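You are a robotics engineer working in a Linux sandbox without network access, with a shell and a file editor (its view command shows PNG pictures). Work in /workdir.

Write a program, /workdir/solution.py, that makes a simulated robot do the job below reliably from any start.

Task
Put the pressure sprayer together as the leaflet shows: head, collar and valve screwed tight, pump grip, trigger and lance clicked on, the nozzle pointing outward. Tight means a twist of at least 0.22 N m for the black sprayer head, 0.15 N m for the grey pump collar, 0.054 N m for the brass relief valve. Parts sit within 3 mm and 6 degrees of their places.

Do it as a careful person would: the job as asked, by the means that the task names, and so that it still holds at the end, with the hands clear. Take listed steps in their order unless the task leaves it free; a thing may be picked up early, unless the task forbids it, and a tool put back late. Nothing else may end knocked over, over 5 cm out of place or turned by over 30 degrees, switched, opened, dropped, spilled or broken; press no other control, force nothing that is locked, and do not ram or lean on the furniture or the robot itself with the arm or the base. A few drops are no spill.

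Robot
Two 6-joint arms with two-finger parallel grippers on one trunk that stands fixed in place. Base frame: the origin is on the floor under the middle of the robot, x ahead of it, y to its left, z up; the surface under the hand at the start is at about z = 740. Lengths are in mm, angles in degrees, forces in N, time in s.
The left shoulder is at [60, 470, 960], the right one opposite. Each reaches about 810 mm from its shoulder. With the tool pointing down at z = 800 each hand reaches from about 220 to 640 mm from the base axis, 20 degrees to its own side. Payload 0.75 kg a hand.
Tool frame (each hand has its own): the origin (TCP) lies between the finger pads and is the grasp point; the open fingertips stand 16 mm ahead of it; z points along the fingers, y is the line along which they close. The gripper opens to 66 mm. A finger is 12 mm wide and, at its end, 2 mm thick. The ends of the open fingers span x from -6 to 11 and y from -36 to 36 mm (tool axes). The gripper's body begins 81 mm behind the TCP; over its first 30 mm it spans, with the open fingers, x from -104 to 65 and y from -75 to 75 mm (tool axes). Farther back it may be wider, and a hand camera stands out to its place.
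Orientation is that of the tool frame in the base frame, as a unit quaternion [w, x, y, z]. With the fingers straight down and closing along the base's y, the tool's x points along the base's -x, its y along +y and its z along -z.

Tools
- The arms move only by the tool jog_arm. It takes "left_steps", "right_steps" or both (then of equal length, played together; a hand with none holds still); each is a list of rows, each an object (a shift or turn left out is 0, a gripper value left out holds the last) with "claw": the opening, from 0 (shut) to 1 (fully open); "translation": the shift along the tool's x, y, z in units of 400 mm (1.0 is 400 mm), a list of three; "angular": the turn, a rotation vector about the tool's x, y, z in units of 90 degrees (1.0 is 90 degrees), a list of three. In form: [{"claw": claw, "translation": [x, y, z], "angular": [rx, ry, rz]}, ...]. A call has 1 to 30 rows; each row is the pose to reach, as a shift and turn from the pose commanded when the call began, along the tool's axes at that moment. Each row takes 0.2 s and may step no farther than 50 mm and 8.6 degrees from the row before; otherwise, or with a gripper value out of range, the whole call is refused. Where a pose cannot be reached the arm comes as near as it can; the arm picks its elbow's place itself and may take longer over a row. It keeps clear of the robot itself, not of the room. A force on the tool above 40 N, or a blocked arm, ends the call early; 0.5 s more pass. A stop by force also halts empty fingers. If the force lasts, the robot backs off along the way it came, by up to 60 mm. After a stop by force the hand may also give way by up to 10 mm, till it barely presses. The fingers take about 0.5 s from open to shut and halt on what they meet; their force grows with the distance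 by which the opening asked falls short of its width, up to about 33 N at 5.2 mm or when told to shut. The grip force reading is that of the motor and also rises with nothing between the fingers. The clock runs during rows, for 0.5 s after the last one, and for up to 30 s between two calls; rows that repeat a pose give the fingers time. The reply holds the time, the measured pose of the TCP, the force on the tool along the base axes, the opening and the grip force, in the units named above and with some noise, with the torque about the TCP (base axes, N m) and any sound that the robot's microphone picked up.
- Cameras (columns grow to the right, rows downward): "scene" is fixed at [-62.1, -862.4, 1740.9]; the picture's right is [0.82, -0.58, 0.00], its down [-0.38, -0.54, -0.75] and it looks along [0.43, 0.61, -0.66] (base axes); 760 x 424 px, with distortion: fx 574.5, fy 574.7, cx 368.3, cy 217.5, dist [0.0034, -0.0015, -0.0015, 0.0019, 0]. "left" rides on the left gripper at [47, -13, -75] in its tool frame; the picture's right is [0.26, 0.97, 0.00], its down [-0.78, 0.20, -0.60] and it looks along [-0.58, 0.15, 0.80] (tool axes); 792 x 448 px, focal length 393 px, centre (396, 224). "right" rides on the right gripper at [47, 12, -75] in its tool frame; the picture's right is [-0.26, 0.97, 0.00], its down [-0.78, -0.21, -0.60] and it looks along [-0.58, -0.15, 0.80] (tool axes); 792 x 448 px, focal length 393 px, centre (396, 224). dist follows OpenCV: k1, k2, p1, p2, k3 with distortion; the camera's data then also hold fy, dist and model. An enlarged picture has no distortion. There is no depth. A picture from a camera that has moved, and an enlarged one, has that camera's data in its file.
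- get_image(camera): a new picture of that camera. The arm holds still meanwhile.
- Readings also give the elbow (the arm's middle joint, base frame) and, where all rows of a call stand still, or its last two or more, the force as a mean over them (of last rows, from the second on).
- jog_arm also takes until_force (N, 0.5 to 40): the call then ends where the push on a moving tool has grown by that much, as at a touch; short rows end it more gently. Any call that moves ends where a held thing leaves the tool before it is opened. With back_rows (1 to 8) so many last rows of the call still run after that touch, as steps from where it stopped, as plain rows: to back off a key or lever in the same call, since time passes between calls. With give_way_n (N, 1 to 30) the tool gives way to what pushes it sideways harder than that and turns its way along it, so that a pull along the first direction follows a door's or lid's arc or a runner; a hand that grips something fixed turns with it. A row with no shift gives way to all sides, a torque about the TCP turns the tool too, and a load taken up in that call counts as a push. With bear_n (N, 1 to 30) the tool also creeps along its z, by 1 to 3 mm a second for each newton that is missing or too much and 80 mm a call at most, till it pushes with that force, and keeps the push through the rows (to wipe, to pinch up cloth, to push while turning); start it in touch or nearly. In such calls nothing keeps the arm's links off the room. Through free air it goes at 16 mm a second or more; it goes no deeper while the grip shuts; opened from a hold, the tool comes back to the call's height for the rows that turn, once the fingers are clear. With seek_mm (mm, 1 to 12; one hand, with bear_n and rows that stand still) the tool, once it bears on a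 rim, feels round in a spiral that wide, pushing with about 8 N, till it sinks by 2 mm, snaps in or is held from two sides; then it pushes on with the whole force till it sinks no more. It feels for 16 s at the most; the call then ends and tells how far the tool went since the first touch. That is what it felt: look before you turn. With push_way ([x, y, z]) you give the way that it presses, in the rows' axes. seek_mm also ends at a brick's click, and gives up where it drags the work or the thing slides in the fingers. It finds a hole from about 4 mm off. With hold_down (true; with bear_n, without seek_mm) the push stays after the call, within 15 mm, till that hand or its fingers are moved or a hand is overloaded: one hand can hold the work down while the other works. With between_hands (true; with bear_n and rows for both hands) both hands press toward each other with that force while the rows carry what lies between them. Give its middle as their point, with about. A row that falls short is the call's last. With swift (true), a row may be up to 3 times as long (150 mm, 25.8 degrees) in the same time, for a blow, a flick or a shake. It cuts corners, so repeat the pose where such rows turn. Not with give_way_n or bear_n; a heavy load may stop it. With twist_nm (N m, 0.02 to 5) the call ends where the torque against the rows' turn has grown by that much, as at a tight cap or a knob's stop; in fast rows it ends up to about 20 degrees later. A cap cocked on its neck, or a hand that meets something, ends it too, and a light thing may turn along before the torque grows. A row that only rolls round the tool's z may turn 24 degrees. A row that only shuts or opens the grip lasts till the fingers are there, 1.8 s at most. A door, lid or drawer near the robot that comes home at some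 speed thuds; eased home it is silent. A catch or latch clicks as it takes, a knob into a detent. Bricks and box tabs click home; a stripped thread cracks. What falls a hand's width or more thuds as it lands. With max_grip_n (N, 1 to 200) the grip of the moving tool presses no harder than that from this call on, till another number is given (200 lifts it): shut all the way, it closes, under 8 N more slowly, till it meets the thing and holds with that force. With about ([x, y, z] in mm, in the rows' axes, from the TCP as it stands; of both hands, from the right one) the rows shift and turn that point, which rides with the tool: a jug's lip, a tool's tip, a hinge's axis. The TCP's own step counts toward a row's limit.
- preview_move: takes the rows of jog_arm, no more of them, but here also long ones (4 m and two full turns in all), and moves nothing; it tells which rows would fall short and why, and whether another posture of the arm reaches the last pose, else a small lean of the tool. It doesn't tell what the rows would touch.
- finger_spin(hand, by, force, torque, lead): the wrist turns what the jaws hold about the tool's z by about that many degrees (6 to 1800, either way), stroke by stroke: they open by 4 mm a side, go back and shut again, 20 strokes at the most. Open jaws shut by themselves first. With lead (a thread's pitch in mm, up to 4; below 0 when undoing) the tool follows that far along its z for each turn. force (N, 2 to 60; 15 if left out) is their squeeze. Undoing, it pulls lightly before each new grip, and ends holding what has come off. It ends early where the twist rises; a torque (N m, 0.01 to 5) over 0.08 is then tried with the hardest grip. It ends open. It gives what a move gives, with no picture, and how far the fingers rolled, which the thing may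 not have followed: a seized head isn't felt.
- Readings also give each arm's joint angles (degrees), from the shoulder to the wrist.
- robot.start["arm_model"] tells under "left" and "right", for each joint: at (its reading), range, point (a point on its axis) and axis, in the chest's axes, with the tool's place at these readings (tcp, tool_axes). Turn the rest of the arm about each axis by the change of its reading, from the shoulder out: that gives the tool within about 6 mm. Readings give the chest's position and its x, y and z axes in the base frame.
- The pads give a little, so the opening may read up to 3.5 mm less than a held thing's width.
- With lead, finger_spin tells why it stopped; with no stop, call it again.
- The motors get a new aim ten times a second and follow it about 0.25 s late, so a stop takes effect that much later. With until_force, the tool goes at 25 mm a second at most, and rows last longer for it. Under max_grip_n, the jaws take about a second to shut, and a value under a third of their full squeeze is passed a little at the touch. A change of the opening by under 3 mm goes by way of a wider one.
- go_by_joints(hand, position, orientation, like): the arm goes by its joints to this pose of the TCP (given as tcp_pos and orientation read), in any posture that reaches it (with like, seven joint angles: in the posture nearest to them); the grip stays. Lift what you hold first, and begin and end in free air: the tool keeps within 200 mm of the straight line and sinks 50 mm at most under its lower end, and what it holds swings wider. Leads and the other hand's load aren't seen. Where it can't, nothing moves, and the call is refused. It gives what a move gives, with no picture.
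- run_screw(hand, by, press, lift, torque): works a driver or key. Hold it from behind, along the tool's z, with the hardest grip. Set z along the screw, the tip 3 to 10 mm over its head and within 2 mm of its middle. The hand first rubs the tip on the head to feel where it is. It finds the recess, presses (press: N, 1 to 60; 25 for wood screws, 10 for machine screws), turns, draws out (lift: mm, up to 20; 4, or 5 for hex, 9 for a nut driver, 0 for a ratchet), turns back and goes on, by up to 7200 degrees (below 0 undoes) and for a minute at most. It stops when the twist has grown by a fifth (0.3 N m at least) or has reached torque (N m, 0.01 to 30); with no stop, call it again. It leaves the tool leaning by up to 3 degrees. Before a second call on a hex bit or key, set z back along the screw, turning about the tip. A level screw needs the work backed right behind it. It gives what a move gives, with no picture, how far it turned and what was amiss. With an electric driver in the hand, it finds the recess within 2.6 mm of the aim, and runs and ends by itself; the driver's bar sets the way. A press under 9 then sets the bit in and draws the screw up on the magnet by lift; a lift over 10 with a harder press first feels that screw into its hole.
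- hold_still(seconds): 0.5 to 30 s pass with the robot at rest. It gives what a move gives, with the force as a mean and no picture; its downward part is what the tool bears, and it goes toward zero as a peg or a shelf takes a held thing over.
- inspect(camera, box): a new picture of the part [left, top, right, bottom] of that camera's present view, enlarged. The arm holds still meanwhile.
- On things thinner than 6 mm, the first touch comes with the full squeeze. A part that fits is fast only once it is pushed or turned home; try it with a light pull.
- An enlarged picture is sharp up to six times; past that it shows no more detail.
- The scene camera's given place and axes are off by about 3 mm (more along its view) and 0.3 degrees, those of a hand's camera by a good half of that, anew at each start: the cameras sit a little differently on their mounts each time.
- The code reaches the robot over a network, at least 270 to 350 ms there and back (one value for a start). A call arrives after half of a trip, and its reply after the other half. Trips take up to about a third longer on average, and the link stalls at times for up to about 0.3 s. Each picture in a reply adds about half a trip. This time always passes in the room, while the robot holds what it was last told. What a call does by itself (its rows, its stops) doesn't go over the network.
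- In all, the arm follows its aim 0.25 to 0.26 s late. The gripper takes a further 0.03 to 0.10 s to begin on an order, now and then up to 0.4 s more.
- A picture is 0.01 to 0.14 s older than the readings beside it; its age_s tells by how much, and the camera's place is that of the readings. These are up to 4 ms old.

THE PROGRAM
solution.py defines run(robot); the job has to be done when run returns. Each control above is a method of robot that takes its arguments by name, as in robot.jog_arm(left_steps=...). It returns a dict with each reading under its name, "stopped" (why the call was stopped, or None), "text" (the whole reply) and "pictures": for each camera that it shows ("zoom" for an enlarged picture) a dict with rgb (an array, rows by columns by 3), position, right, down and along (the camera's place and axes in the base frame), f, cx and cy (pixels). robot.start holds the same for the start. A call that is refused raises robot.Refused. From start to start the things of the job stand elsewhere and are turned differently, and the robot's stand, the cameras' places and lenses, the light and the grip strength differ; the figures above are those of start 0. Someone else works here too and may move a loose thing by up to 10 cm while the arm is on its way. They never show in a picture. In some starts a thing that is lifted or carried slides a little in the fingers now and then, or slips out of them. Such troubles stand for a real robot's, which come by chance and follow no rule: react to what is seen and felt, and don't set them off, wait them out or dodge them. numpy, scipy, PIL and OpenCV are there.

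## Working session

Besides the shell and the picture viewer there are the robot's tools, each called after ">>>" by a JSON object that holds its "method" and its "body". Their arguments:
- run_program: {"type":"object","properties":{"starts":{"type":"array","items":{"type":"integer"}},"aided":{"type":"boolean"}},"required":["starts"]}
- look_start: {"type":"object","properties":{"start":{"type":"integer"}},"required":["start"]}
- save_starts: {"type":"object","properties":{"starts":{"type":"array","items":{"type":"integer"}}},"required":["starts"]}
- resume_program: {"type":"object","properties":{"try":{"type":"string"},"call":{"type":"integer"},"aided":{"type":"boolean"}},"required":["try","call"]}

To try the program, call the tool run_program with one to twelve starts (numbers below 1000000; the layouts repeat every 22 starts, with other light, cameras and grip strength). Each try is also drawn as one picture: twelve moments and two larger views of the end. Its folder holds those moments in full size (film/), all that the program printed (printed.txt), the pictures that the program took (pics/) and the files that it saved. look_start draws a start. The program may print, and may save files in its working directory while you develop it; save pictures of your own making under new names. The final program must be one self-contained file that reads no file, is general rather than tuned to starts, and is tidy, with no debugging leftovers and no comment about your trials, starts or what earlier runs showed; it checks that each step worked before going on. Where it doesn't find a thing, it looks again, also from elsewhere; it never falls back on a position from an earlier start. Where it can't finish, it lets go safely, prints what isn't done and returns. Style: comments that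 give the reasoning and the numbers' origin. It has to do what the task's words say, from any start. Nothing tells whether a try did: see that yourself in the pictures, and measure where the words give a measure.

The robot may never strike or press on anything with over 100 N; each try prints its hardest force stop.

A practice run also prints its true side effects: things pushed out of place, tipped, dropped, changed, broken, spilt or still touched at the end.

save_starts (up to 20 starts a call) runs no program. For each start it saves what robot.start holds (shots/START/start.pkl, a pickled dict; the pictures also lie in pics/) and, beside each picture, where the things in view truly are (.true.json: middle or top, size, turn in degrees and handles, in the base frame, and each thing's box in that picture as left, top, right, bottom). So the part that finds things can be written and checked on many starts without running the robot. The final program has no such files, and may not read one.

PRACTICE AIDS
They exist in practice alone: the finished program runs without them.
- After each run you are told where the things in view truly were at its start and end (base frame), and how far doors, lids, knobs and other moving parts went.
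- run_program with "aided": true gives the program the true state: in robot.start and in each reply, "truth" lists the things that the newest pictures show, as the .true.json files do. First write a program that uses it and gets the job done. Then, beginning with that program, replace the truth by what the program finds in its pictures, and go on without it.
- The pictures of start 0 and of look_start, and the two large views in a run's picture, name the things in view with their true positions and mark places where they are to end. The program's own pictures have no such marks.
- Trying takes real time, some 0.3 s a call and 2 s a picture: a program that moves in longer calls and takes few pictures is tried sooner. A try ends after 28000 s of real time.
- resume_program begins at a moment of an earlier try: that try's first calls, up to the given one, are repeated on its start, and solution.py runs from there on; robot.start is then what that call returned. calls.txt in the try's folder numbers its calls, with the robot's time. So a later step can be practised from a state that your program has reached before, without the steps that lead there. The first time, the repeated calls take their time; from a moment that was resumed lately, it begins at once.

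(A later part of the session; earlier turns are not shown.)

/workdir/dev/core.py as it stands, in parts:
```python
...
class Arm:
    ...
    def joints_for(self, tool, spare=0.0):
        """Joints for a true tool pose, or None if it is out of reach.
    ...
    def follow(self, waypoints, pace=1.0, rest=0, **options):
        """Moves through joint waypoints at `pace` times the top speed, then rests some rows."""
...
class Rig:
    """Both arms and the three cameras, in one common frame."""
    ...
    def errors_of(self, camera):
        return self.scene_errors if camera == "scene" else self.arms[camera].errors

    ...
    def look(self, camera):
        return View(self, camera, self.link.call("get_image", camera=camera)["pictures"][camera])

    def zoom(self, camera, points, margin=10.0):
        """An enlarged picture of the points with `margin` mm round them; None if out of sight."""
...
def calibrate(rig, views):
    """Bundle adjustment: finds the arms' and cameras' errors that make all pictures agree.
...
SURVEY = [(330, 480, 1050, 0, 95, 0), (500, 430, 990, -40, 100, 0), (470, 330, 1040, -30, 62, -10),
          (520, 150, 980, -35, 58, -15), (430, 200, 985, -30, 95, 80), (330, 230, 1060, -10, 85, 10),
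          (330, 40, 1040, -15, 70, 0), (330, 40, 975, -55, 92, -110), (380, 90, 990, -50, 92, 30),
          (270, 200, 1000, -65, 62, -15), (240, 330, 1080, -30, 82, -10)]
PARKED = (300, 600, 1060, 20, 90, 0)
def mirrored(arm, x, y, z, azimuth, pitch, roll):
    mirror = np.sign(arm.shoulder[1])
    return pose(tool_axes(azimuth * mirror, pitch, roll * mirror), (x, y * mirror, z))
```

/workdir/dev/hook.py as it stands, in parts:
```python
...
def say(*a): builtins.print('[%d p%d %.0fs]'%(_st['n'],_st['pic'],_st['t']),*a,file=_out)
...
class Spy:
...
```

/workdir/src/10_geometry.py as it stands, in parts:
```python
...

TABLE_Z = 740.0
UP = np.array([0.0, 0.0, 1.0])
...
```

View /workdir/v/a.png

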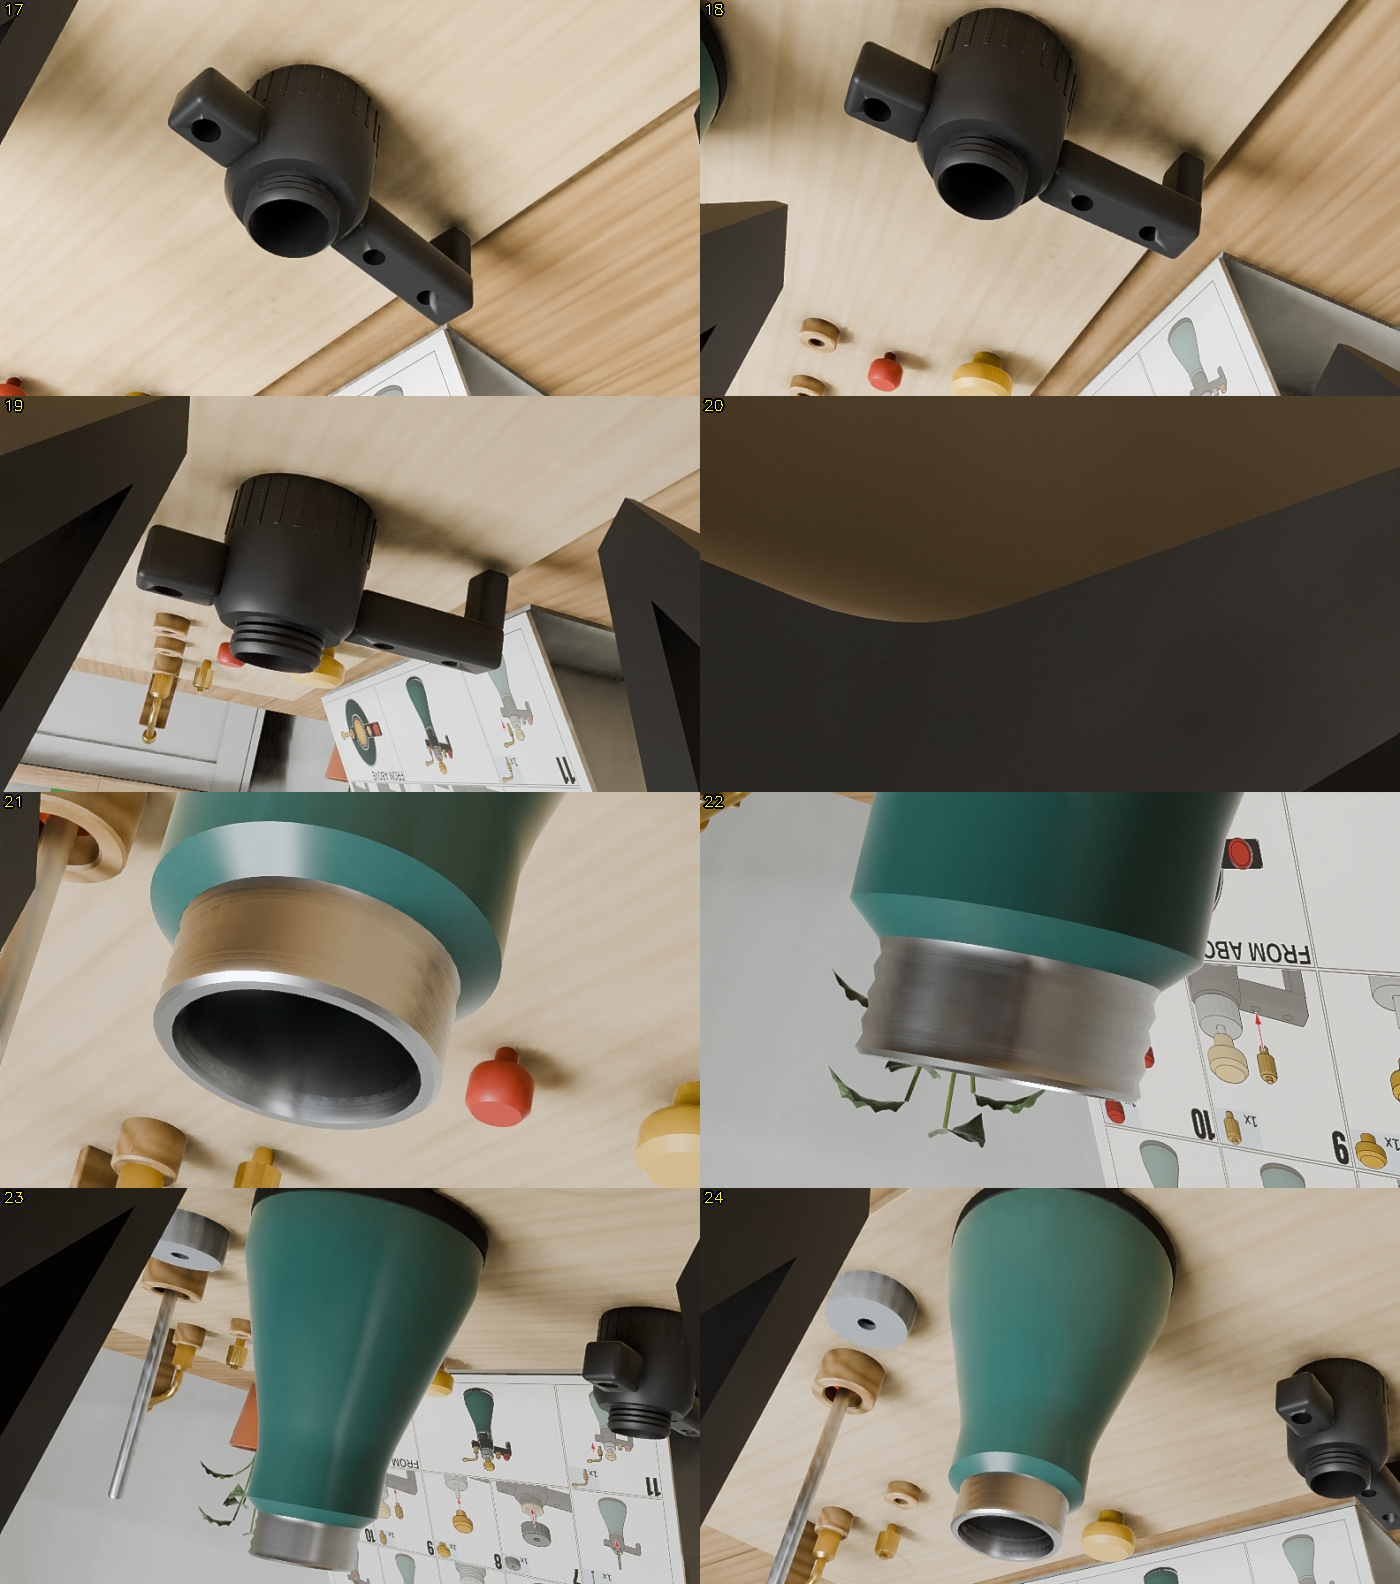

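View /workdir/v/b.png

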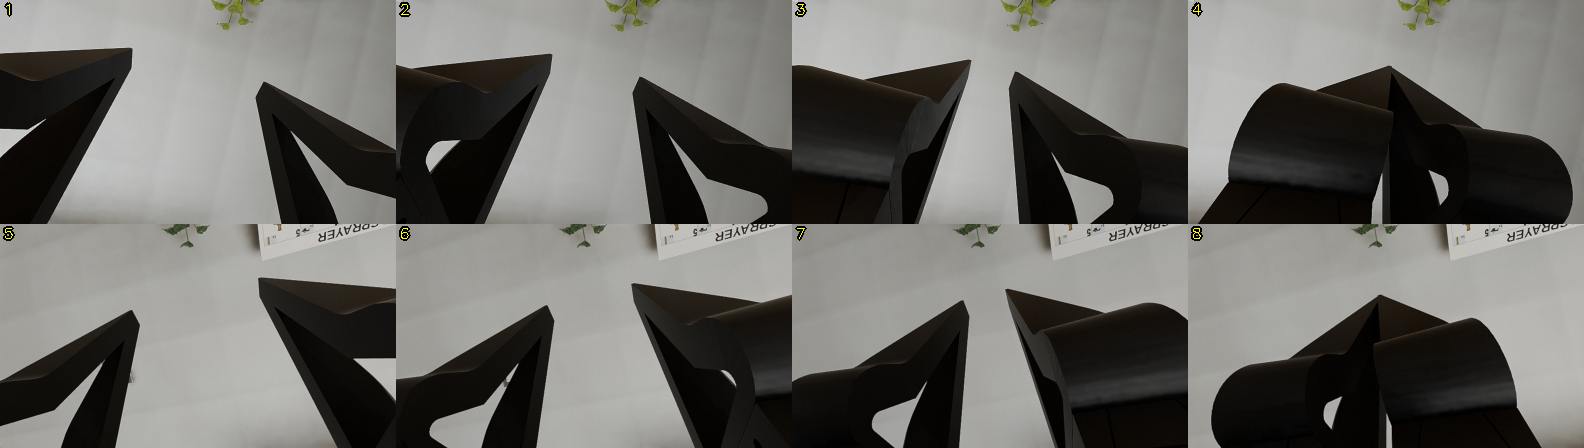

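```bash
cd /workdir && cat dev/x1.py; cat runs/011_start7/out.txt | head -20; df -h . | tail -1; du -sh runs; ./py dev/mont.py 4 380 $(for i in 1 2 3 4 5 6 8 9 10 11 12 13 14 15 16 17 18 19 20 21; do ls shots/$i/pics/*scene.png; done)
```

```text
BOARD_THICKNESS=9.
def run(robot):
    rig=Rig(Spy(robot));views=[]
    for arm in rig.arms.values(): arm.follow([arm.joints_for(mirrored(arm,*PARKED))])
    views.append(rig.look('scene'))
    for P in ([800,-150,860],[520,250,750],[520,-250,750]): views.append(rig.zoom('scene',P,190))
    for arm in rig.arms.values():
        for s in SURVEY:
            q=arm.joints_for(mirrored(arm,*s));arm.follow([q],rest=1);views.append(rig.look(arm.side))
        arm.follow([arm.joints_for(mirrored(arm,*PARKED))])
    t=time.process_time();say(calibrate(rig,views),time.process_time()-t)
    pickle.dump({c:rig.errors_of(c) for c in rig.first},open('cal.pkl','wb'))
    L,R=rig.arms.values()
    def go(a,T):
        T0=a.tool;a.follow([a.joints_for(pose(X[:3,:3],np.r_[X[:2,3],1020])) for X in (T0,T)]+[a.joints_for(T)],rest=2)
    for a,names in((L,['flask','strainer','seal','barrel','head']),(R,['rod','collar','grip','valve','trigger','lance'])):
        for n in names:
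            t=truth(n);c=np.array(t['centre'])
            for x,dy,z,pitch in ((350,40,800,52),(c[0]-90,60,960 if n in('flask','rod','barrel','strainer','head') else 930,85)):
                P=np.array([x,c[1]+dy*np.sign(a.shoulder[1]),z])
                if n=='collar' and z==800:P[:2]=300,-160
                if n=='head' and z==800:P[:2]=340,280
                if n=='valve' and z==800:P[:2]=350,-100
                while a.joints_for(pose(tool_axes(heading(c-P),pitch),np.r_[P[:2],1020]),3) is None:P+=unit(a.shoulder-P)*[10,10,0];pitch-=1
                go(a,pose(tool_axes(heading(c-P),pitch),P));rig.zoom(a.side,c,max(t['size'])*.6);say(n,t)
            rig.zoom('scene',c,max(t['size'])*.6)
        go(a,mirrored(a,*PARKED))
    # fingers against the wall, and one hand seen by the other
    for a in (L,R):
        go(a,mirrored(a,380,450,1150,-5,25,0))
        for w in (66,44,22,0,66): a.set_fingers(w,4);rig.look(a.side);say('fingers',a.side,a.width)
    go(R,pose(tool_axes(80,40),[330,-150,1060]))
    for roll in (0,90,170,-90):
        go(L,pose(tool_axes(0,90,roll-(0 if roll<170 else -10)),[330,200,1000])) if roll!=-90 else L.follow([L.joints_for(pose(tool_axes(0,90,-90),[330,200,1000]))])
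        rig.zoom('right',L.tool[:3,3]+[0,0,80],130);rig.zoom('right',L.tool[:3,3]+[0,0,25],50);say('hand',roll)
[52 p26 81s] {'left': 1754, 'right': 2030, 'scene': 1112} 7.834836323
[54 p27 94s] flask {'name': 'teal sprayer flask', 'centre': [456.0, 69.0, 824.0], 'size': [104.0, 104.0, 150.0], 'yaw': 70.0, 'tilt': 0, 'foot_top_z': [749.0, 899.0], 'n': 52}
[56 p28 98s] flask {'name': 'teal sprayer flask', 'centre': [456.0, 69.0, 824.0], 'size': [104.0, 104.0, 150.0], 'yaw': 70.0, 'tilt': 0, 'foot_top_z': [749.0, 899.0], 'n': 52}
[59 p30 104s] strainer {'name': 'white strainer tube', 'centre': [431.0, 409.0, 797.0], 'size': [42.0, 42.0, 96.0], 'yaw': 111.0, 'tilt': 0, 'foot_top_z': [749.0, 845.0], 'n': 57}
[61 p31 109s] strainer {'name': 'white strainer tube', 'centre': [431.0, 409.0, 797.0], 'size': [42.0, 42.0, 96.0], 'yaw': 111.0, 'tilt': 0, 'foot_top_z': [749.0, 845.0], 'n': 57}
[64 p33 114s] seal {'name': 'red neck seal', 'centre': [452.0, 260.0, 759.0], 'size': [42.0, 42.0, 4.0], 'yaw': -88.0, 'tilt': 0, 'foot_top_z': [757.0, 761.0], 'n': 62}
[66 p34 120s] seal {'name': 'red neck seal', 'centre': [452.0, 260.0, 759.0], 'size': [42.0, 42.0, 4.0], 'yaw': -88.0, 'tilt': 0, 'foot_top_z': [757.0, 761.0], 'n': 62}
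[69 p36 126s] barrel {'name': 'brass pump barrel', 'centre': [534.0, 430.0, 808.0], 'size': [33.0, 33.0, 118.0], 'yaw': 94.0, 'tilt': 0, 'foot_top_z': [749.0, 867.0], 'n': 67}
[71 p37 131s] barrel {'name': 'brass pump barrel', 'centre': [534.0, 430.0, 808.0], 'size': [33.0, 33.0, 118.0], 'yaw': 94.0, 'tilt': 0, 'foot_top_z': [749.0, 867.0], 'n': 67}
[74 p39 137s] head {'name': 'black sprayer head', 'centre': [628.0, 132.0, 780.0], 'size': [140.0, 54.0, 62.0], 'yaw': 178.0, 'tilt': 0, 'foot_top_z': [749.0, 811.0], 'n': 72}
[76 p40 143s] head {'name': 'black sprayer head', 'centre': [628.0, 132.0, 780.0], 'size': [140.0, 54.0, 62.0], 'yaw': 178.0, 'tilt': 0, 'foot_top_z': [749.0, 811.0], 'n': 72}
[80 p42 154s] rod {'name': 'piston rod', 'centre': [462.0, -100.0, 820.0], 'size': [20.0, 20.0, 142.0], 'yaw': -88.0, 'tilt': 0, 'foot_top_z': [749.0, 891.0], 'n': 78}
[82 p43 159s] rod {'name': 'piston rod', 'centre': [462.0, -100.0, 820.0], 'size': [20.0, 20.0, 142.0], 'yaw': -88.0, 'tilt': 0, 'foot_top_z': [749.0, 891.0], 'n': 78}
[85 p45 164s] collar {'name': 'grey pump collar', 'centre': [429.0, -40.0, 758.0], 'size': [43.0, 43.0, 17.0], 'yaw': -92.0, 'tilt': 0, 'foot_top_z': [749.0, 766.0], 'n': 83}
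[87 p46 169s] collar {'name': 'grey pump collar', 'centre': [429.0, -40.0, 758.0], 'size': [43.0, 43.0, 17.0], 'yaw': -92.0, 'tilt': 0, 'foot_top_z': [749.0, 766.0], 'n': 83}
[90 p48 174s] grip {'name': 'yellow pump grip', 'centre': [672.0, -76.0, 764.0], 'size': [38.0, 38.0, 30.0], 'yaw': -59.0, 'tilt': 0, 'foot_top_z': [749.0, 779.0], 'n': 88}
[92 p49 179s] grip {'name': 'yellow pump grip', 'centre': [672.0, -76.0, 764.0], 'size': [38.0, 38.0, 30.0], 'yaw': -59.0, 'tilt': 0, 'foot_top_z': [749.0, 779.0], 'n': 88}
[95 p51 185s] valve {'name': 'brass relief valve', 'centre': [609.0, -241.0, 761.0], 'size': [16.0, 16.0, 25.0], 'yaw': 179.0, 'tilt': 0, 'foot_top_z': [749.0, 774.0], 'n': 93}
[97 p52 191s] valve {'name': 'brass relief valve', 'centre': [609.0, -241.0, 761.0], 'size': [16.0, 16.0, 25.0], 'yaw': 179.0, 'tilt': 0, 'foot_top_z': [749.0, 774.0], 'n': 93}
[100 p54 196s] trigger {'name': 'red thumb trigger', 'centre': [617.0, -110.0, 760.0], 'size': [21.0, 21.0, 23.0], 'yaw': -43.0, 'tilt': 0, 'foot_top_z': [749.0, 772.0], 'n': 98}
/dev/vda        252G  1.8G   80G   3% /
312M	runs
```

View /workdir/v/m.png

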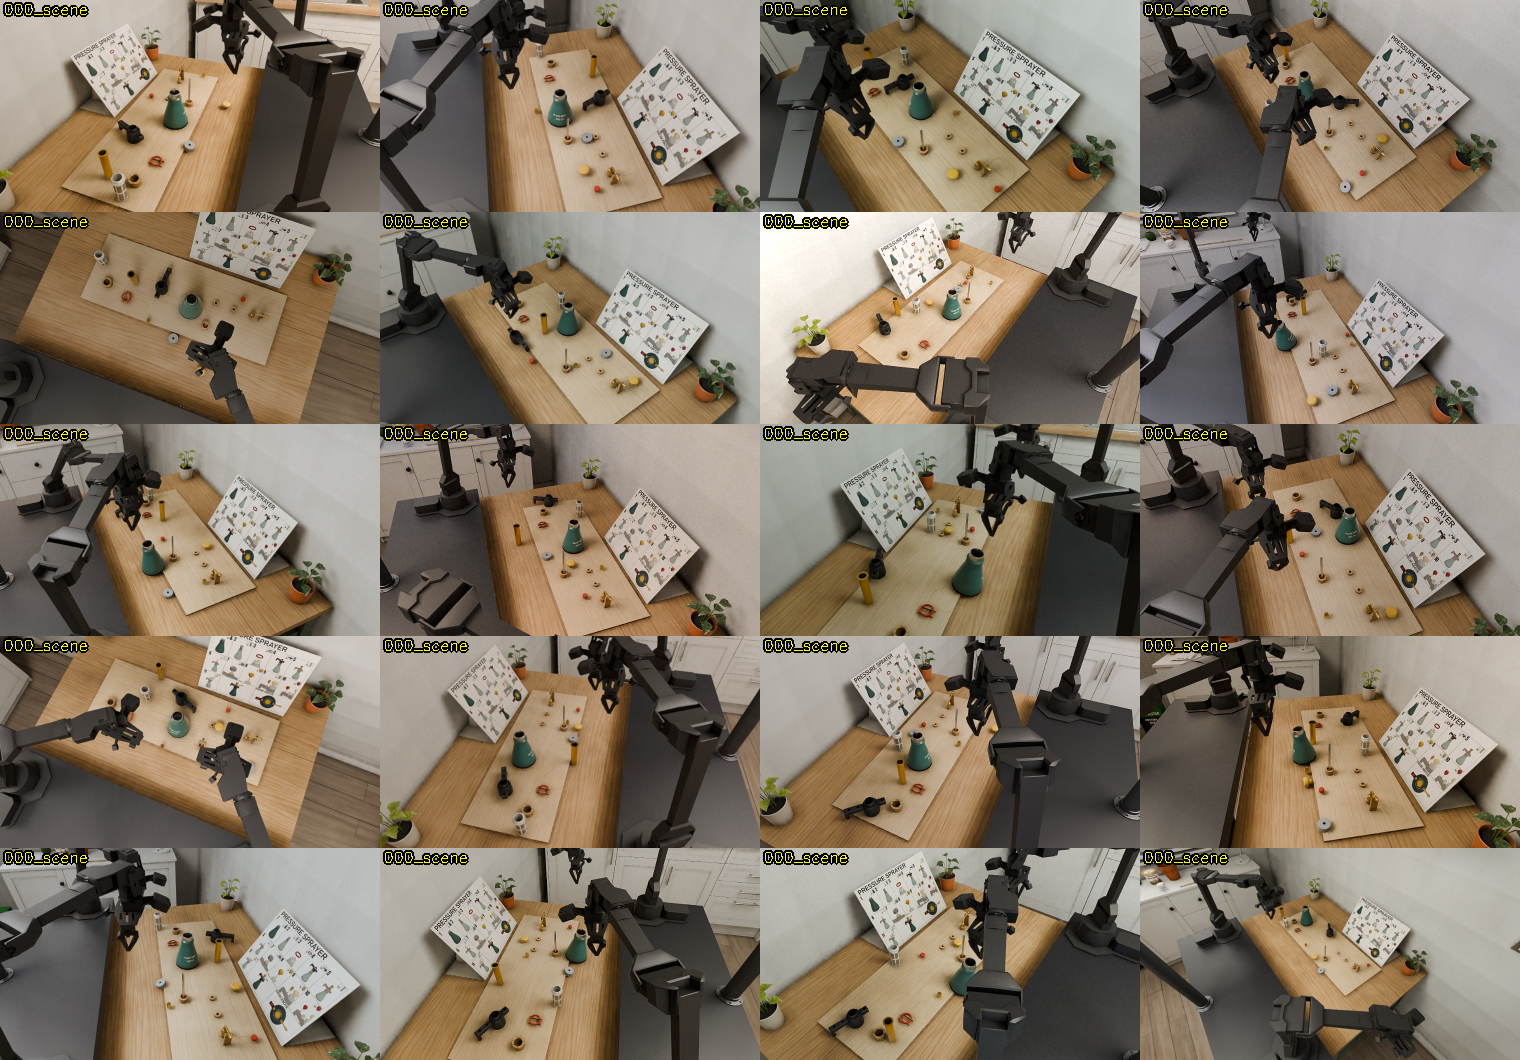

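```bash
cd /workdir && sed -i 's/^TABLE_Z = 740.0/TABLE_Z, BOARD_THICKNESS = 740.0, 9.0/' src/10_geometry.py && cat > dev/x3.py <<'E'
def run(robot):
    rig=Rig(Spy(robot));views=[]
    for arm in rig.arms.values(): arm.follow([arm.joints_for(mirrored(arm,*PARKED))])
    views.append(rig.look('scene'))
    for P in ([800,-150,860],[520,250,750],[520,-250,750]): views.append(rig.zoom('scene',P,190))
    for arm in rig.arms.values():
        for s in SURVEY:
            q=arm.joints_for(mirrored(arm,*s));arm.follow([q],rest=1);views.append(rig.look(arm.side))
        arm.follow([arm.joints_for(mirrored(arm,*PARKED))])
    views=[v for v in views if v]
    t=time.process_time();say(calibrate(rig,views),time.process_time()-t)
    pickle.dump({c:rig.errors_of(c) for c in rig.first},open('cal.pkl','wb'))
E
./build dev/x3.py
```

```text
(no output)
```

>>> {"method": "run_program", "body": {"starts": [22,23,24,25,26,27,28,29,30,31,32], "aided": true}}

```text
start 22: the program ran to its end; ended at 84 s after 52 calls; force stops 0; side effects: none; picture: runs/013_start22/film.png
truly, at the start (base frame, mm): teal sprayer flask middle [446.0, 37.0, 824.0], turned -162.0 degrees; white strainer tube middle [355.0, -130.0, 759.0], turned 61.0 degrees; red neck seal middle [471.0, 232.0, 759.0], turned -90.0 degrees; brass pump barrel middle [686.0, 148.0, 808.0], turned -175.0 degrees; piston rod middle [474.0, -128.0, 820.0], turned -90.0 degrees; black sprayer head middle [527.0, 416.0, 780.0], turned 173.0 degrees; grey pump collar middle [672.0, -153.0, 758.0], turned -77.0 degrees; yellow pump grip middle [541.0, -71.0, 764.0], turned 121.0 degrees; brass relief valve middle [519.0, -231.0, 761.0], turned 78.0 degrees; red thumb trigger middle [418.0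, -300.0, 760.0], turned -129.0 degrees; brass spray lance middle [585.0, -322.0, 789.0], turned -90.0 degrees; sprayer kit board middle [563.0, 3.0, 776.0], turned -90.0 degrees
truly, at the end (base frame, mm): teal sprayer flask middle [446.0, 37.0, 824.0], turned -162.0 degrees; white strainer tube middle [355.0, -130.0, 759.0], turned 61.0 degrees; red neck seal middle [471.0, 232.0, 759.0], turned -90.0 degrees; brass pump barrel middle [686.0, 148.0, 808.0], turned -175.0 degrees; piston rod middle [474.0, -128.0, 820.0], turned -90.0 degrees; black sprayer head middle [527.0, 416.0, 780.0], turned 173.0 degrees; grey pump collar middle [672.0, -153.0, 758.0], turned -77.0 degrees; yellow pump grip middle [541.0, -71.0, 764.0], turned 121.0 degrees; brass relief valve middle [519.0, -231.0, 761.0], turned 78.0 degrees; red thumb trigger middle [418.0, -300.0, 760.0], turned -129.0 degrees; brass spray lance middle [585.0, -322.0, 789.0], turned -90.0 degrees

start 23: the program ran to its end; ended at 85 s after 52 calls; force stops 0; side effects: none; picture: runs/013_start23/film.png
truly, at the start (base frame, mm): teal sprayer flask middle [486.0, 43.0, 824.0], turned -66.0 degrees; white strainer tube middle [512.0, 429.0, 797.0], turned 64.0 degrees; red neck seal middle [470.0, 270.0, 759.0], turned -90.0 degrees; brass pump barrel middle [590.0, 378.0, 808.0], turned 150.0 degrees; piston rod middle [470.0, -90.0, 820.0], turned -90.0 degrees; black sprayer head middle [617.0, 183.0, 780.0], turned 157.0 degrees; grey pump collar middle [386.0, 162.0, 754.0], turned 158.0 degrees; yellow pump grip middle [309.0, -132.0, 755.0], turned -14.0 degrees; brass relief valve middle [478.0, -359.0, 761.0], turned -57.0 degrees; red thumb trigger middle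 [657.0, -86.0, 760.0], turned -86.0 degrees; brass spray lance middle [580.0, -285.0, 789.0], turned -90.0 degrees; sprayer kit board middle [560.0, 40.0, 776.0], turned -90.0 degrees
truly, at the end (base frame, mm): teal sprayer flask middle [486.0, 43.0, 824.0], turned -66.0 degrees; white strainer tube middle [512.0, 429.0, 797.0], turned 64.0 degrees; red neck seal middle [470.0, 270.0, 759.0], turned -90.0 degrees; brass pump barrel middle [590.0, 378.0, 808.0], turned 150.0 degrees; piston rod middle [470.0, -90.0, 820.0], turned -90.0 degrees; black sprayer head middle [617.0, 183.0, 780.0], turned 157.0 degrees; grey pump collar middle [386.0, 162.0, 754.0], turned 158.0 degrees; yellow pump grip middle [309.0, -132.0, 755.0], turned -14.0 degrees; brass relief valve middle [478.0, -359.0, 761.0], turned -57.0 degrees; red thumb trigger middle [657.0, -86.0, 760.0], turned -86.0 degrees; brass spray lance middle [580.0, -285.0, 789.0], turned -90.0 degrees

start 24: the program ran to its end; ended at 83 s after 52 calls; force stops 0; side effects: none; picture: runs/013_start24/film.png
truly, at the start (base frame, mm): teal sprayer flask middle [469.0, -71.0, 824.0], turned -17.0 degrees; white strainer tube middle [461.0, 357.0, 797.0], turned 133.0 degrees; red neck seal middle [470.0, 170.0, 759.0], turned -90.0 degrees; brass pump barrel middle [675.0, 143.0, 808.0], turned -137.0 degrees; piston rod middle [470.0, -190.0, 820.0], turned -90.0 degrees; black sprayer head middle [637.0, -30.0, 780.0], turned 22.0 degrees; grey pump collar middle [544.0, -200.0, 758.0], turned 162.0 degrees; yellow pump grip middle [493.0, -331.0, 764.0], turned 78.0 degrees; brass relief valve middle [377.0, -14.0, 752.0], turned 40.0 degrees; red thumb trigger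 middle [516.0, -407.0, 760.0], turned 115.0 degrees; brass spray lance middle [580.0, -385.0, 789.0], turned -90.0 degrees; sprayer kit board middle [560.0, -60.0, 776.0], turned -90.0 degrees
truly, at the end (base frame, mm): teal sprayer flask middle [469.0, -71.0, 824.0], turned -17.0 degrees; white strainer tube middle [461.0, 357.0, 797.0], turned 133.0 degrees; red neck seal middle [470.0, 170.0, 759.0], turned -90.0 degrees; brass pump barrel middle [675.0, 143.0, 808.0], turned -137.0 degrees; piston rod middle [470.0, -190.0, 820.0], turned -90.0 degrees; black sprayer head middle [637.0, -30.0, 780.0], turned 22.0 degrees; grey pump collar middle [544.0, -200.0, 758.0], turned 162.0 degrees; yellow pump grip middle [493.0, -331.0, 764.0], turned 78.0 degrees; red thumb trigger middle [516.0, -407.0, 760.0], turned 115.0 degrees; brass spray lance middle [580.0, -385.0, 789.0], turned -90.0 degrees

start 25: the program ran to its end; ended at 83 s after 52 calls; force stops 0; side effects: none; picture: runs/013_start25/film.png
truly, at the start (base frame, mm): teal sprayer flask middle [575.0, -30.0, 824.0], turned -136.0 degrees; white strainer tube middle [679.0, 234.0, 797.0], turned 151.0 degrees; red neck seal middle [470.0, 170.0, 759.0], turned -90.0 degrees; brass pump barrel middle [539.0, 304.0, 808.0], turned 132.0 degrees; piston rod middle [470.0, -190.0, 820.0], turned -90.0 degrees; black sprayer head middle [575.0, 126.0, 780.0], turned -4.0 degrees; grey pump collar middle [417.0, -103.0, 758.0], turned 29.0 degrees; yellow pump grip middle [492.0, -332.0, 764.0], turned -9.0 degrees; brass relief valve middle [667.0, -135.0, 761.0], turned -141.0 degrees; red thumb trigger middle [574.0, -463.0, 760.0], turned -177.0 degrees; brass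 spray lance middle [580.0, -385.0, 789.0], turned -90.0 degrees; sprayer kit board middle [560.0, -60.0, 776.0], turned -90.0 degrees
truly, at the end (base frame, mm): teal sprayer flask middle [575.0, -30.0, 824.0], turned -136.0 degrees; white strainer tube middle [679.0, 234.0, 797.0], turned 151.0 degrees; red neck seal middle [470.0, 170.0, 759.0], turned -90.0 degrees; brass pump barrel middle [539.0, 304.0, 808.0], turned 132.0 degrees; piston rod middle [470.0, -190.0, 820.0], turned -90.0 degrees; black sprayer head middle [575.0, 126.0, 780.0], turned -4.0 degrees; grey pump collar middle [417.0, -103.0, 758.0], turned 29.0 degrees; yellow pump grip middle [492.0, -332.0, 764.0], turned -9.0 degrees; red thumb trigger middle [574.0, -463.0, 760.0], turned -177.0 degrees; brass spray lance middle [580.0, -385.0, 789.0], turned -90.0 degrees

start 26: the program ran to its end; ended at 85 s after 52 calls; force stops 0; side effects: none; picture: runs/013_start26/film.png
truly, at the start (base frame, mm): teal sprayer flask middle [498.0, 153.0, 824.0], turned 62.0 degrees; white strainer tube middle [314.0, 152.0, 788.0], turned -94.0 degrees; red neck seal middle [470.0, 270.0, 759.0], turned -90.0 degrees; brass pump barrel middle [526.0, 403.0, 808.0], turned -56.0 degrees; piston rod middle [470.0, -90.0, 820.0], turned -90.0 degrees; black sprayer head middle [613.0, 1.0, 780.0], turned 144.0 degrees; grey pump collar middle [396.0, -318.0, 756.0], turned 64.0 degrees; yellow pump grip middle [644.0, -242.0, 764.0], turned -109.0 degrees; brass relief valve middle [417.0, -144.0, 761.0], turned 24.0 degrees; red thumb trigger middle [480.0, -311.0, 760.0], turned 166.0 degrees; brass spray lance middle [580.0, -285.0, 789.0], turned -90.0 degrees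; sprayer kit board middle [560.0, 40.0, 776.0], turned -90.0 degrees
truly, at the end (base frame, mm): teal sprayer flask middle [498.0, 153.0, 824.0], turned 62.0 degrees; white strainer tube middle [314.0, 152.0, 788.0], turned -94.0 degrees; red neck seal middle [470.0, 270.0, 759.0], turned -90.0 degrees; brass pump barrel middle [526.0, 403.0, 808.0], turned -56.0 degrees; piston rod middle [470.0, -90.0, 820.0], turned -90.0 degrees; black sprayer head middle [613.0, 1.0, 780.0], turned 144.0 degrees; grey pump collar middle [396.0, -318.0, 756.0], turned 64.0 degrees; yellow pump grip middle [644.0, -242.0, 764.0], turned -109.0 degrees; brass relief valve middle [417.0, -144.0, 761.0], turned 24.0 degrees; red thumb trigger middle [480.0, -311.0, 760.0], turned 166.0 degrees; brass spray lance middle [580.0, -285.0, 789.0], turned -90.0 degrees

start 27: the program ran to its end; ended at 81 s after 52 calls; force stops 0; side effects: none; picture: runs/013_start27/film.png
truly, at the start (base frame, mm): teal sprayer flask middle [575.0, -55.0, 824.0], turned 175.0 degrees; white strainer tube middle [632.0, 371.0, 797.0], turned 136.0 degrees; red neck seal middle [520.0, 220.0, 759.0], turned -90.0 degrees; brass pump barrel middle [594.0, 207.0, 808.0], turned -24.0 degrees; piston rod middle [520.0, -140.0, 820.0], turned -90.0 degrees; black sprayer head middle [627.0, 89.0, 780.0], turned 177.0 degrees; grey pump collar middle [424.0, -32.0, 749.0], turned 141.0 degrees; yellow pump grip middle [335.0, -186.0, 755.0], turned 77.0 degrees; brass relief valve middle [458.0, 92.0, 761.0], turned 65.0 degrees; red thumb trigger middle [683.0, -253.0, 760.0], turned -5.0 degrees; brass spray lance middle [630.0, -335.0, 789.0], turned -90.0 degrees
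truly, at the end (base frame, mm): teal sprayer flask middle [575.0, -55.0, 824.0], turned 175.0 degrees; white strainer tube middle [632.0, 371.0, 797.0], turned 136.0 degrees; red neck seal middle [520.0, 220.0, 759.0], turned -90.0 degrees; brass pump barrel middle [594.0, 207.0, 808.0], turned -24.0 degrees; piston rod middle [520.0, -140.0, 820.0], turned -90.0 degrees; black sprayer head middle [627.0, 89.0, 780.0], turned 177.0 degrees; grey pump collar middle [424.0, -32.0, 749.0], turned 141.0 degrees; yellow pump grip middle [335.0, -186.0, 755.0], turned 77.0 degrees; brass relief valve middle [458.0, 92.0, 761.0], turned 65.0 degrees; red thumb trigger middle [683.0, -253.0, 760.0], turned -5.0 degrees; brass spray lance middle [630.0, -335.0, 789.0], turned -90.0 degrees

start 28: the program ran to its end; ended at 82 s after 52 calls; force stops 0; side effects: none; picture: runs/013_start28/film.png
truly, at the start (base frame, mm): teal sprayer flask middle [615.0, 98.0, 824.0], turned 95.0 degrees; white strainer tube middle [673.0, 235.0, 797.0], turned 100.0 degrees; red neck seal middle [470.0, 270.0, 759.0], turned -90.0 degrees; brass pump barrel middle [509.0, 136.0, 808.0], turned 177.0 degrees; piston rod middle [470.0, -90.0, 820.0], turned -90.0 degrees; black sprayer head middle [380.0, 155.0, 776.0], turned 95.0 degrees; grey pump collar middle [657.0, -125.0, 758.0], turned 60.0 degrees; yellow pump grip middle [652.0, -297.0, 764.0], turned 98.0 degrees; brass relief valve middle [510.0, -103.0, 761.0], turned 16.0 degrees; red thumb trigger middle [374.0, 27.0, 751.0], turned -85.0 degrees; brass spray lance middle [580.0, -285.0, 789.0], turned -90.0 degrees; sprayer kit board middle [560.0, 40.0, 776.0], turned -90.0 degrees
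truly, at the end (base frame, mm): teal sprayer flask middle [615.0, 98.0, 824.0], turned 95.0 degrees; white strainer tube middle [673.0, 235.0, 797.0], turned 100.0 degrees; red neck seal middle [470.0, 270.0, 759.0], turned -90.0 degrees; brass pump barrel middle [509.0, 136.0, 808.0], turned 177.0 degrees; piston rod middle [470.0, -90.0, 820.0], turned -90.0 degrees; black sprayer head middle [380.0, 155.0, 776.0], turned 95.0 degrees; grey pump collar middle [657.0, -125.0, 758.0], turned 60.0 degrees; yellow pump grip middle [652.0, -297.0, 764.0], turned 98.0 degrees; brass relief valve middle [510.0, -103.0, 761.0], turned 16.0 degrees; red thumb trigger middle [374.0, 27.0, 751.0], turned -85.0 degrees; brass spray lance middle [580.0, -285.0, 789.0], turned -90.0 degrees

start 29: the program ran to its end; ended at 85 s after 52 calls; force stops 0; side effects: none; picture: runs/013_start29/film.png
truly, at the start (base frame, mm): teal sprayer flask middle [456.0, 69.0, 824.0], turned 70.0 degrees; white strainer tube middle [431.0, 409.0, 797.0], turned 111.0 degrees; red neck seal middle [452.0, 260.0, 759.0], turned -88.0 degrees; brass pump barrel middle [534.0, 430.0, 808.0], turned 94.0 degrees; piston rod middle [462.0, -100.0, 820.0], turned -88.0 degrees; black sprayer head middle [628.0, 132.0, 780.0], turned 178.0 degrees; grey pump collar middle [429.0, -40.0, 758.0], turned -92.0 degrees; yellow pump grip middle [672.0, -76.0, 764.0], turned -59.0 degrees; brass relief valve middle [609.0, -241.0, 761.0], turned 179.0 degrees; red thumb trigger middle [617.0, -110.0, 760.0], turned -43.0 degrees; brass spray lance middle [577.0, -292.0, 789.0], turned -88.0 degrees; sprayer kit board middle [548.0, 32.0, 776.0], turned -88.0 degrees
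truly, at the end (base frame, mm): teal sprayer flask middle [456.0, 69.0, 824.0], turned 70.0 degrees; white strainer tube middle [431.0, 409.0, 797.0], turned 111.0 degrees; red neck seal middle [452.0, 260.0, 759.0], turned -88.0 degrees; brass pump barrel middle [534.0, 430.0, 808.0], turned 94.0 degrees; piston rod middle [462.0, -100.0, 820.0], turned -88.0 degrees; black sprayer head middle [628.0, 132.0, 780.0], turned 178.0 degrees; yellow pump grip middle [672.0, -76.0, 764.0], turned -59.0 degrees; brass relief valve middle [609.0, -241.0, 761.0], turned 179.0 degrees; red thumb trigger middle [617.0, -110.0, 760.0], turned -43.0 degrees; brass spray lance middle [577.0, -292.0, 789.0], turned -88.0 degrees

start 30: the program ran to its end; ended at 81 s after 52 calls; force stops 0; side effects: none; picture: runs/013_start30/film.png
truly, at the start (base frame, mm): teal sprayer flask middle [488.0, -18.0, 824.0], turned -113.0 degrees; white strainer tube middle [636.0, 86.0, 797.0], turned 74.0 degrees; red neck seal middle [472.0, 224.0, 759.0], turned -91.0 degrees; brass pump barrel middle [702.0, 158.0, 808.0], turned -166.0 degrees; piston rod middle [466.0, -136.0, 820.0], turned -91.0 degrees; black sprayer head middle [696.0, 266.0, 780.0], turned 157.0 degrees; grey pump collar middle [561.0, -184.0, 758.0], turned 169.0 degrees; yellow pump grip middle [619.0, 1.0, 764.0], turned 103.0 degrees; brass relief valve middle [435.0, -338.0, 761.0], turned -5.0 degrees; red thumb trigger middle [554.0, -255.0, 760.0], turned -39.0 degrees; brass spray lance middle [572.0, -333.0, 789.0], turned -91.0 degrees
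truly, at the end (base frame, mm): teal sprayer flask middle [488.0, -18.0, 824.0], turned -113.0 degrees; white strainer tube middle [636.0, 86.0, 797.0], turned 74.0 degrees; red neck seal middle [472.0, 224.0, 759.0], turned -91.0 degrees; brass pump barrel middle [702.0, 158.0, 808.0], turned -166.0 degrees; piston rod middle [466.0, -136.0, 820.0], turned -91.0 degrees; black sprayer head middle [696.0, 266.0, 780.0], turned 157.0 degrees; grey pump collar middle [561.0, -184.0, 758.0], turned 169.0 degrees; yellow pump grip middle [619.0, 1.0, 764.0], turned 103.0 degrees; brass relief valve middle [435.0, -338.0, 761.0], turned -5.0 degrees; red thumb trigger middle [554.0, -255.0, 760.0], turned -39.0 degrees; brass spray lance middle [572.0, -333.0, 789.0], turned -91.0 degrees

start 31: the program ran to its end; ended at 84 s after 52 calls; force stops 0; side effects: none; picture: runs/013_start31/film.png
truly, at the start (base frame, mm): teal sprayer flask middle [379.0, -27.0, 822.0], turned 57.0 degrees; white strainer tube middle [531.0, -166.0, 797.0], turned -112.0 degrees; red neck seal middle [470.0, 170.0, 759.0], turned -90.0 degrees; brass pump barrel middle [539.0, 153.0, 808.0], turned 92.0 degrees; piston rod middle [470.0, -190.0, 820.0], turned -90.0 degrees; black sprayer head middle [541.0, 316.0, 780.0], turned 11.0 degrees; grey pump collar middle [499.0, -357.0, 758.0], turned -159.0 degrees; yellow pump grip middle [408.0, -371.0, 764.0], turned -175.0 degrees; brass relief valve middle [686.0, -164.0, 761.0], turned 146.0 degrees; red thumb trigger middle [693.0, -97.0, 760.0], turned 176.0 degrees; brass spray lance middle [580.0, -385.0, 789.0], turned -90.0 degrees; sprayer kit board middle [560.0, -60.0, 776.0], turned -90.0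 degrees
truly, at the end (base frame, mm): teal sprayer flask middle [379.0, -27.0, 822.0], turned 57.0 degrees; white strainer tube middle [531.0, -166.0, 797.0], turned -112.0 degrees; red neck seal middle [470.0, 170.0, 759.0], turned -90.0 degrees; brass pump barrel middle [539.0, 153.0, 808.0], turned 92.0 degrees; piston rod middle [470.0, -190.0, 820.0], turned -90.0 degrees; black sprayer head middle [541.0, 316.0, 780.0], turned 11.0 degrees; grey pump collar middle [499.0, -357.0, 758.0], turned -159.0 degrees; yellow pump grip middle [408.0, -371.0, 764.0], turned -175.0 degrees; brass relief valve middle [686.0, -164.0, 761.0], turned 146.0 degrees; red thumb trigger middle [693.0, -97.0, 760.0], turned 176.0 degrees; brass spray lance middle [580.0, -385.0, 789.0], turned -90.0 degrees

start 32: the program ran to its end; ended at 82 s after 52 calls; force stops 0; side effects: none; picture: runs/013_start32/film.png
truly, at the start (base frame, mm): teal sprayer flask middle [364.0, -94.0, 820.0], turned 99.0 degrees; white strainer tube middle [541.0, 410.0, 797.0], turned -59.0 degrees; red neck seal middle [470.0, 270.0, 759.0], turned -90.0 degrees; brass pump barrel middle [533.0, 199.0, 808.0], turned -175.0 degrees; piston rod middle [470.0, -90.0, 820.0], turned -90.0 degrees; black sprayer head middle [382.0, 358.0, 778.0], turned 20.0 degrees; grey pump collar middle [375.0, -258.0, 749.0], turned -149.0 degrees; yellow pump grip middle [642.0, -87.0, 764.0], turned -44.0 degrees; brass relief valve middle [532.0, -274.0, 761.0], turned -24.0 degrees; red thumb trigger middle [473.0, 48.0, 760.0], turned -53.0 degrees; brass spray lance middle [580.0, -285.0, 789.0], turned -90.0 degrees; sprayer kit board middle [560.0, 40.0, 776.0], turned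 -90.0 degrees
truly, at the end (base frame, mm): teal sprayer flask middle [364.0, -94.0, 820.0], turned 99.0 degrees; white strainer tube middle [541.0, 410.0, 797.0], turned -59.0 degrees; red neck seal middle [470.0, 270.0, 759.0], turned -90.0 degrees; brass pump barrel middle [533.0, 199.0, 808.0], turned -175.0 degrees; piston rod middle [470.0, -90.0, 820.0], turned -90.0 degrees; black sprayer head middle [382.0, 358.0, 778.0], turned 20.0 degrees; grey pump collar middle [375.0, -258.0, 749.0], turned -149.0 degrees; yellow pump grip middle [642.0, -87.0, 764.0], turned -44.0 degrees; brass relief valve middle [532.0, -274.0, 761.0], turned -24.0 degrees; red thumb trigger middle [473.0, 48.0, 760.0], turned -53.0 degrees; brass spray lance middle [580.0, -285.0, 789.0], turned -90.0 degrees
```

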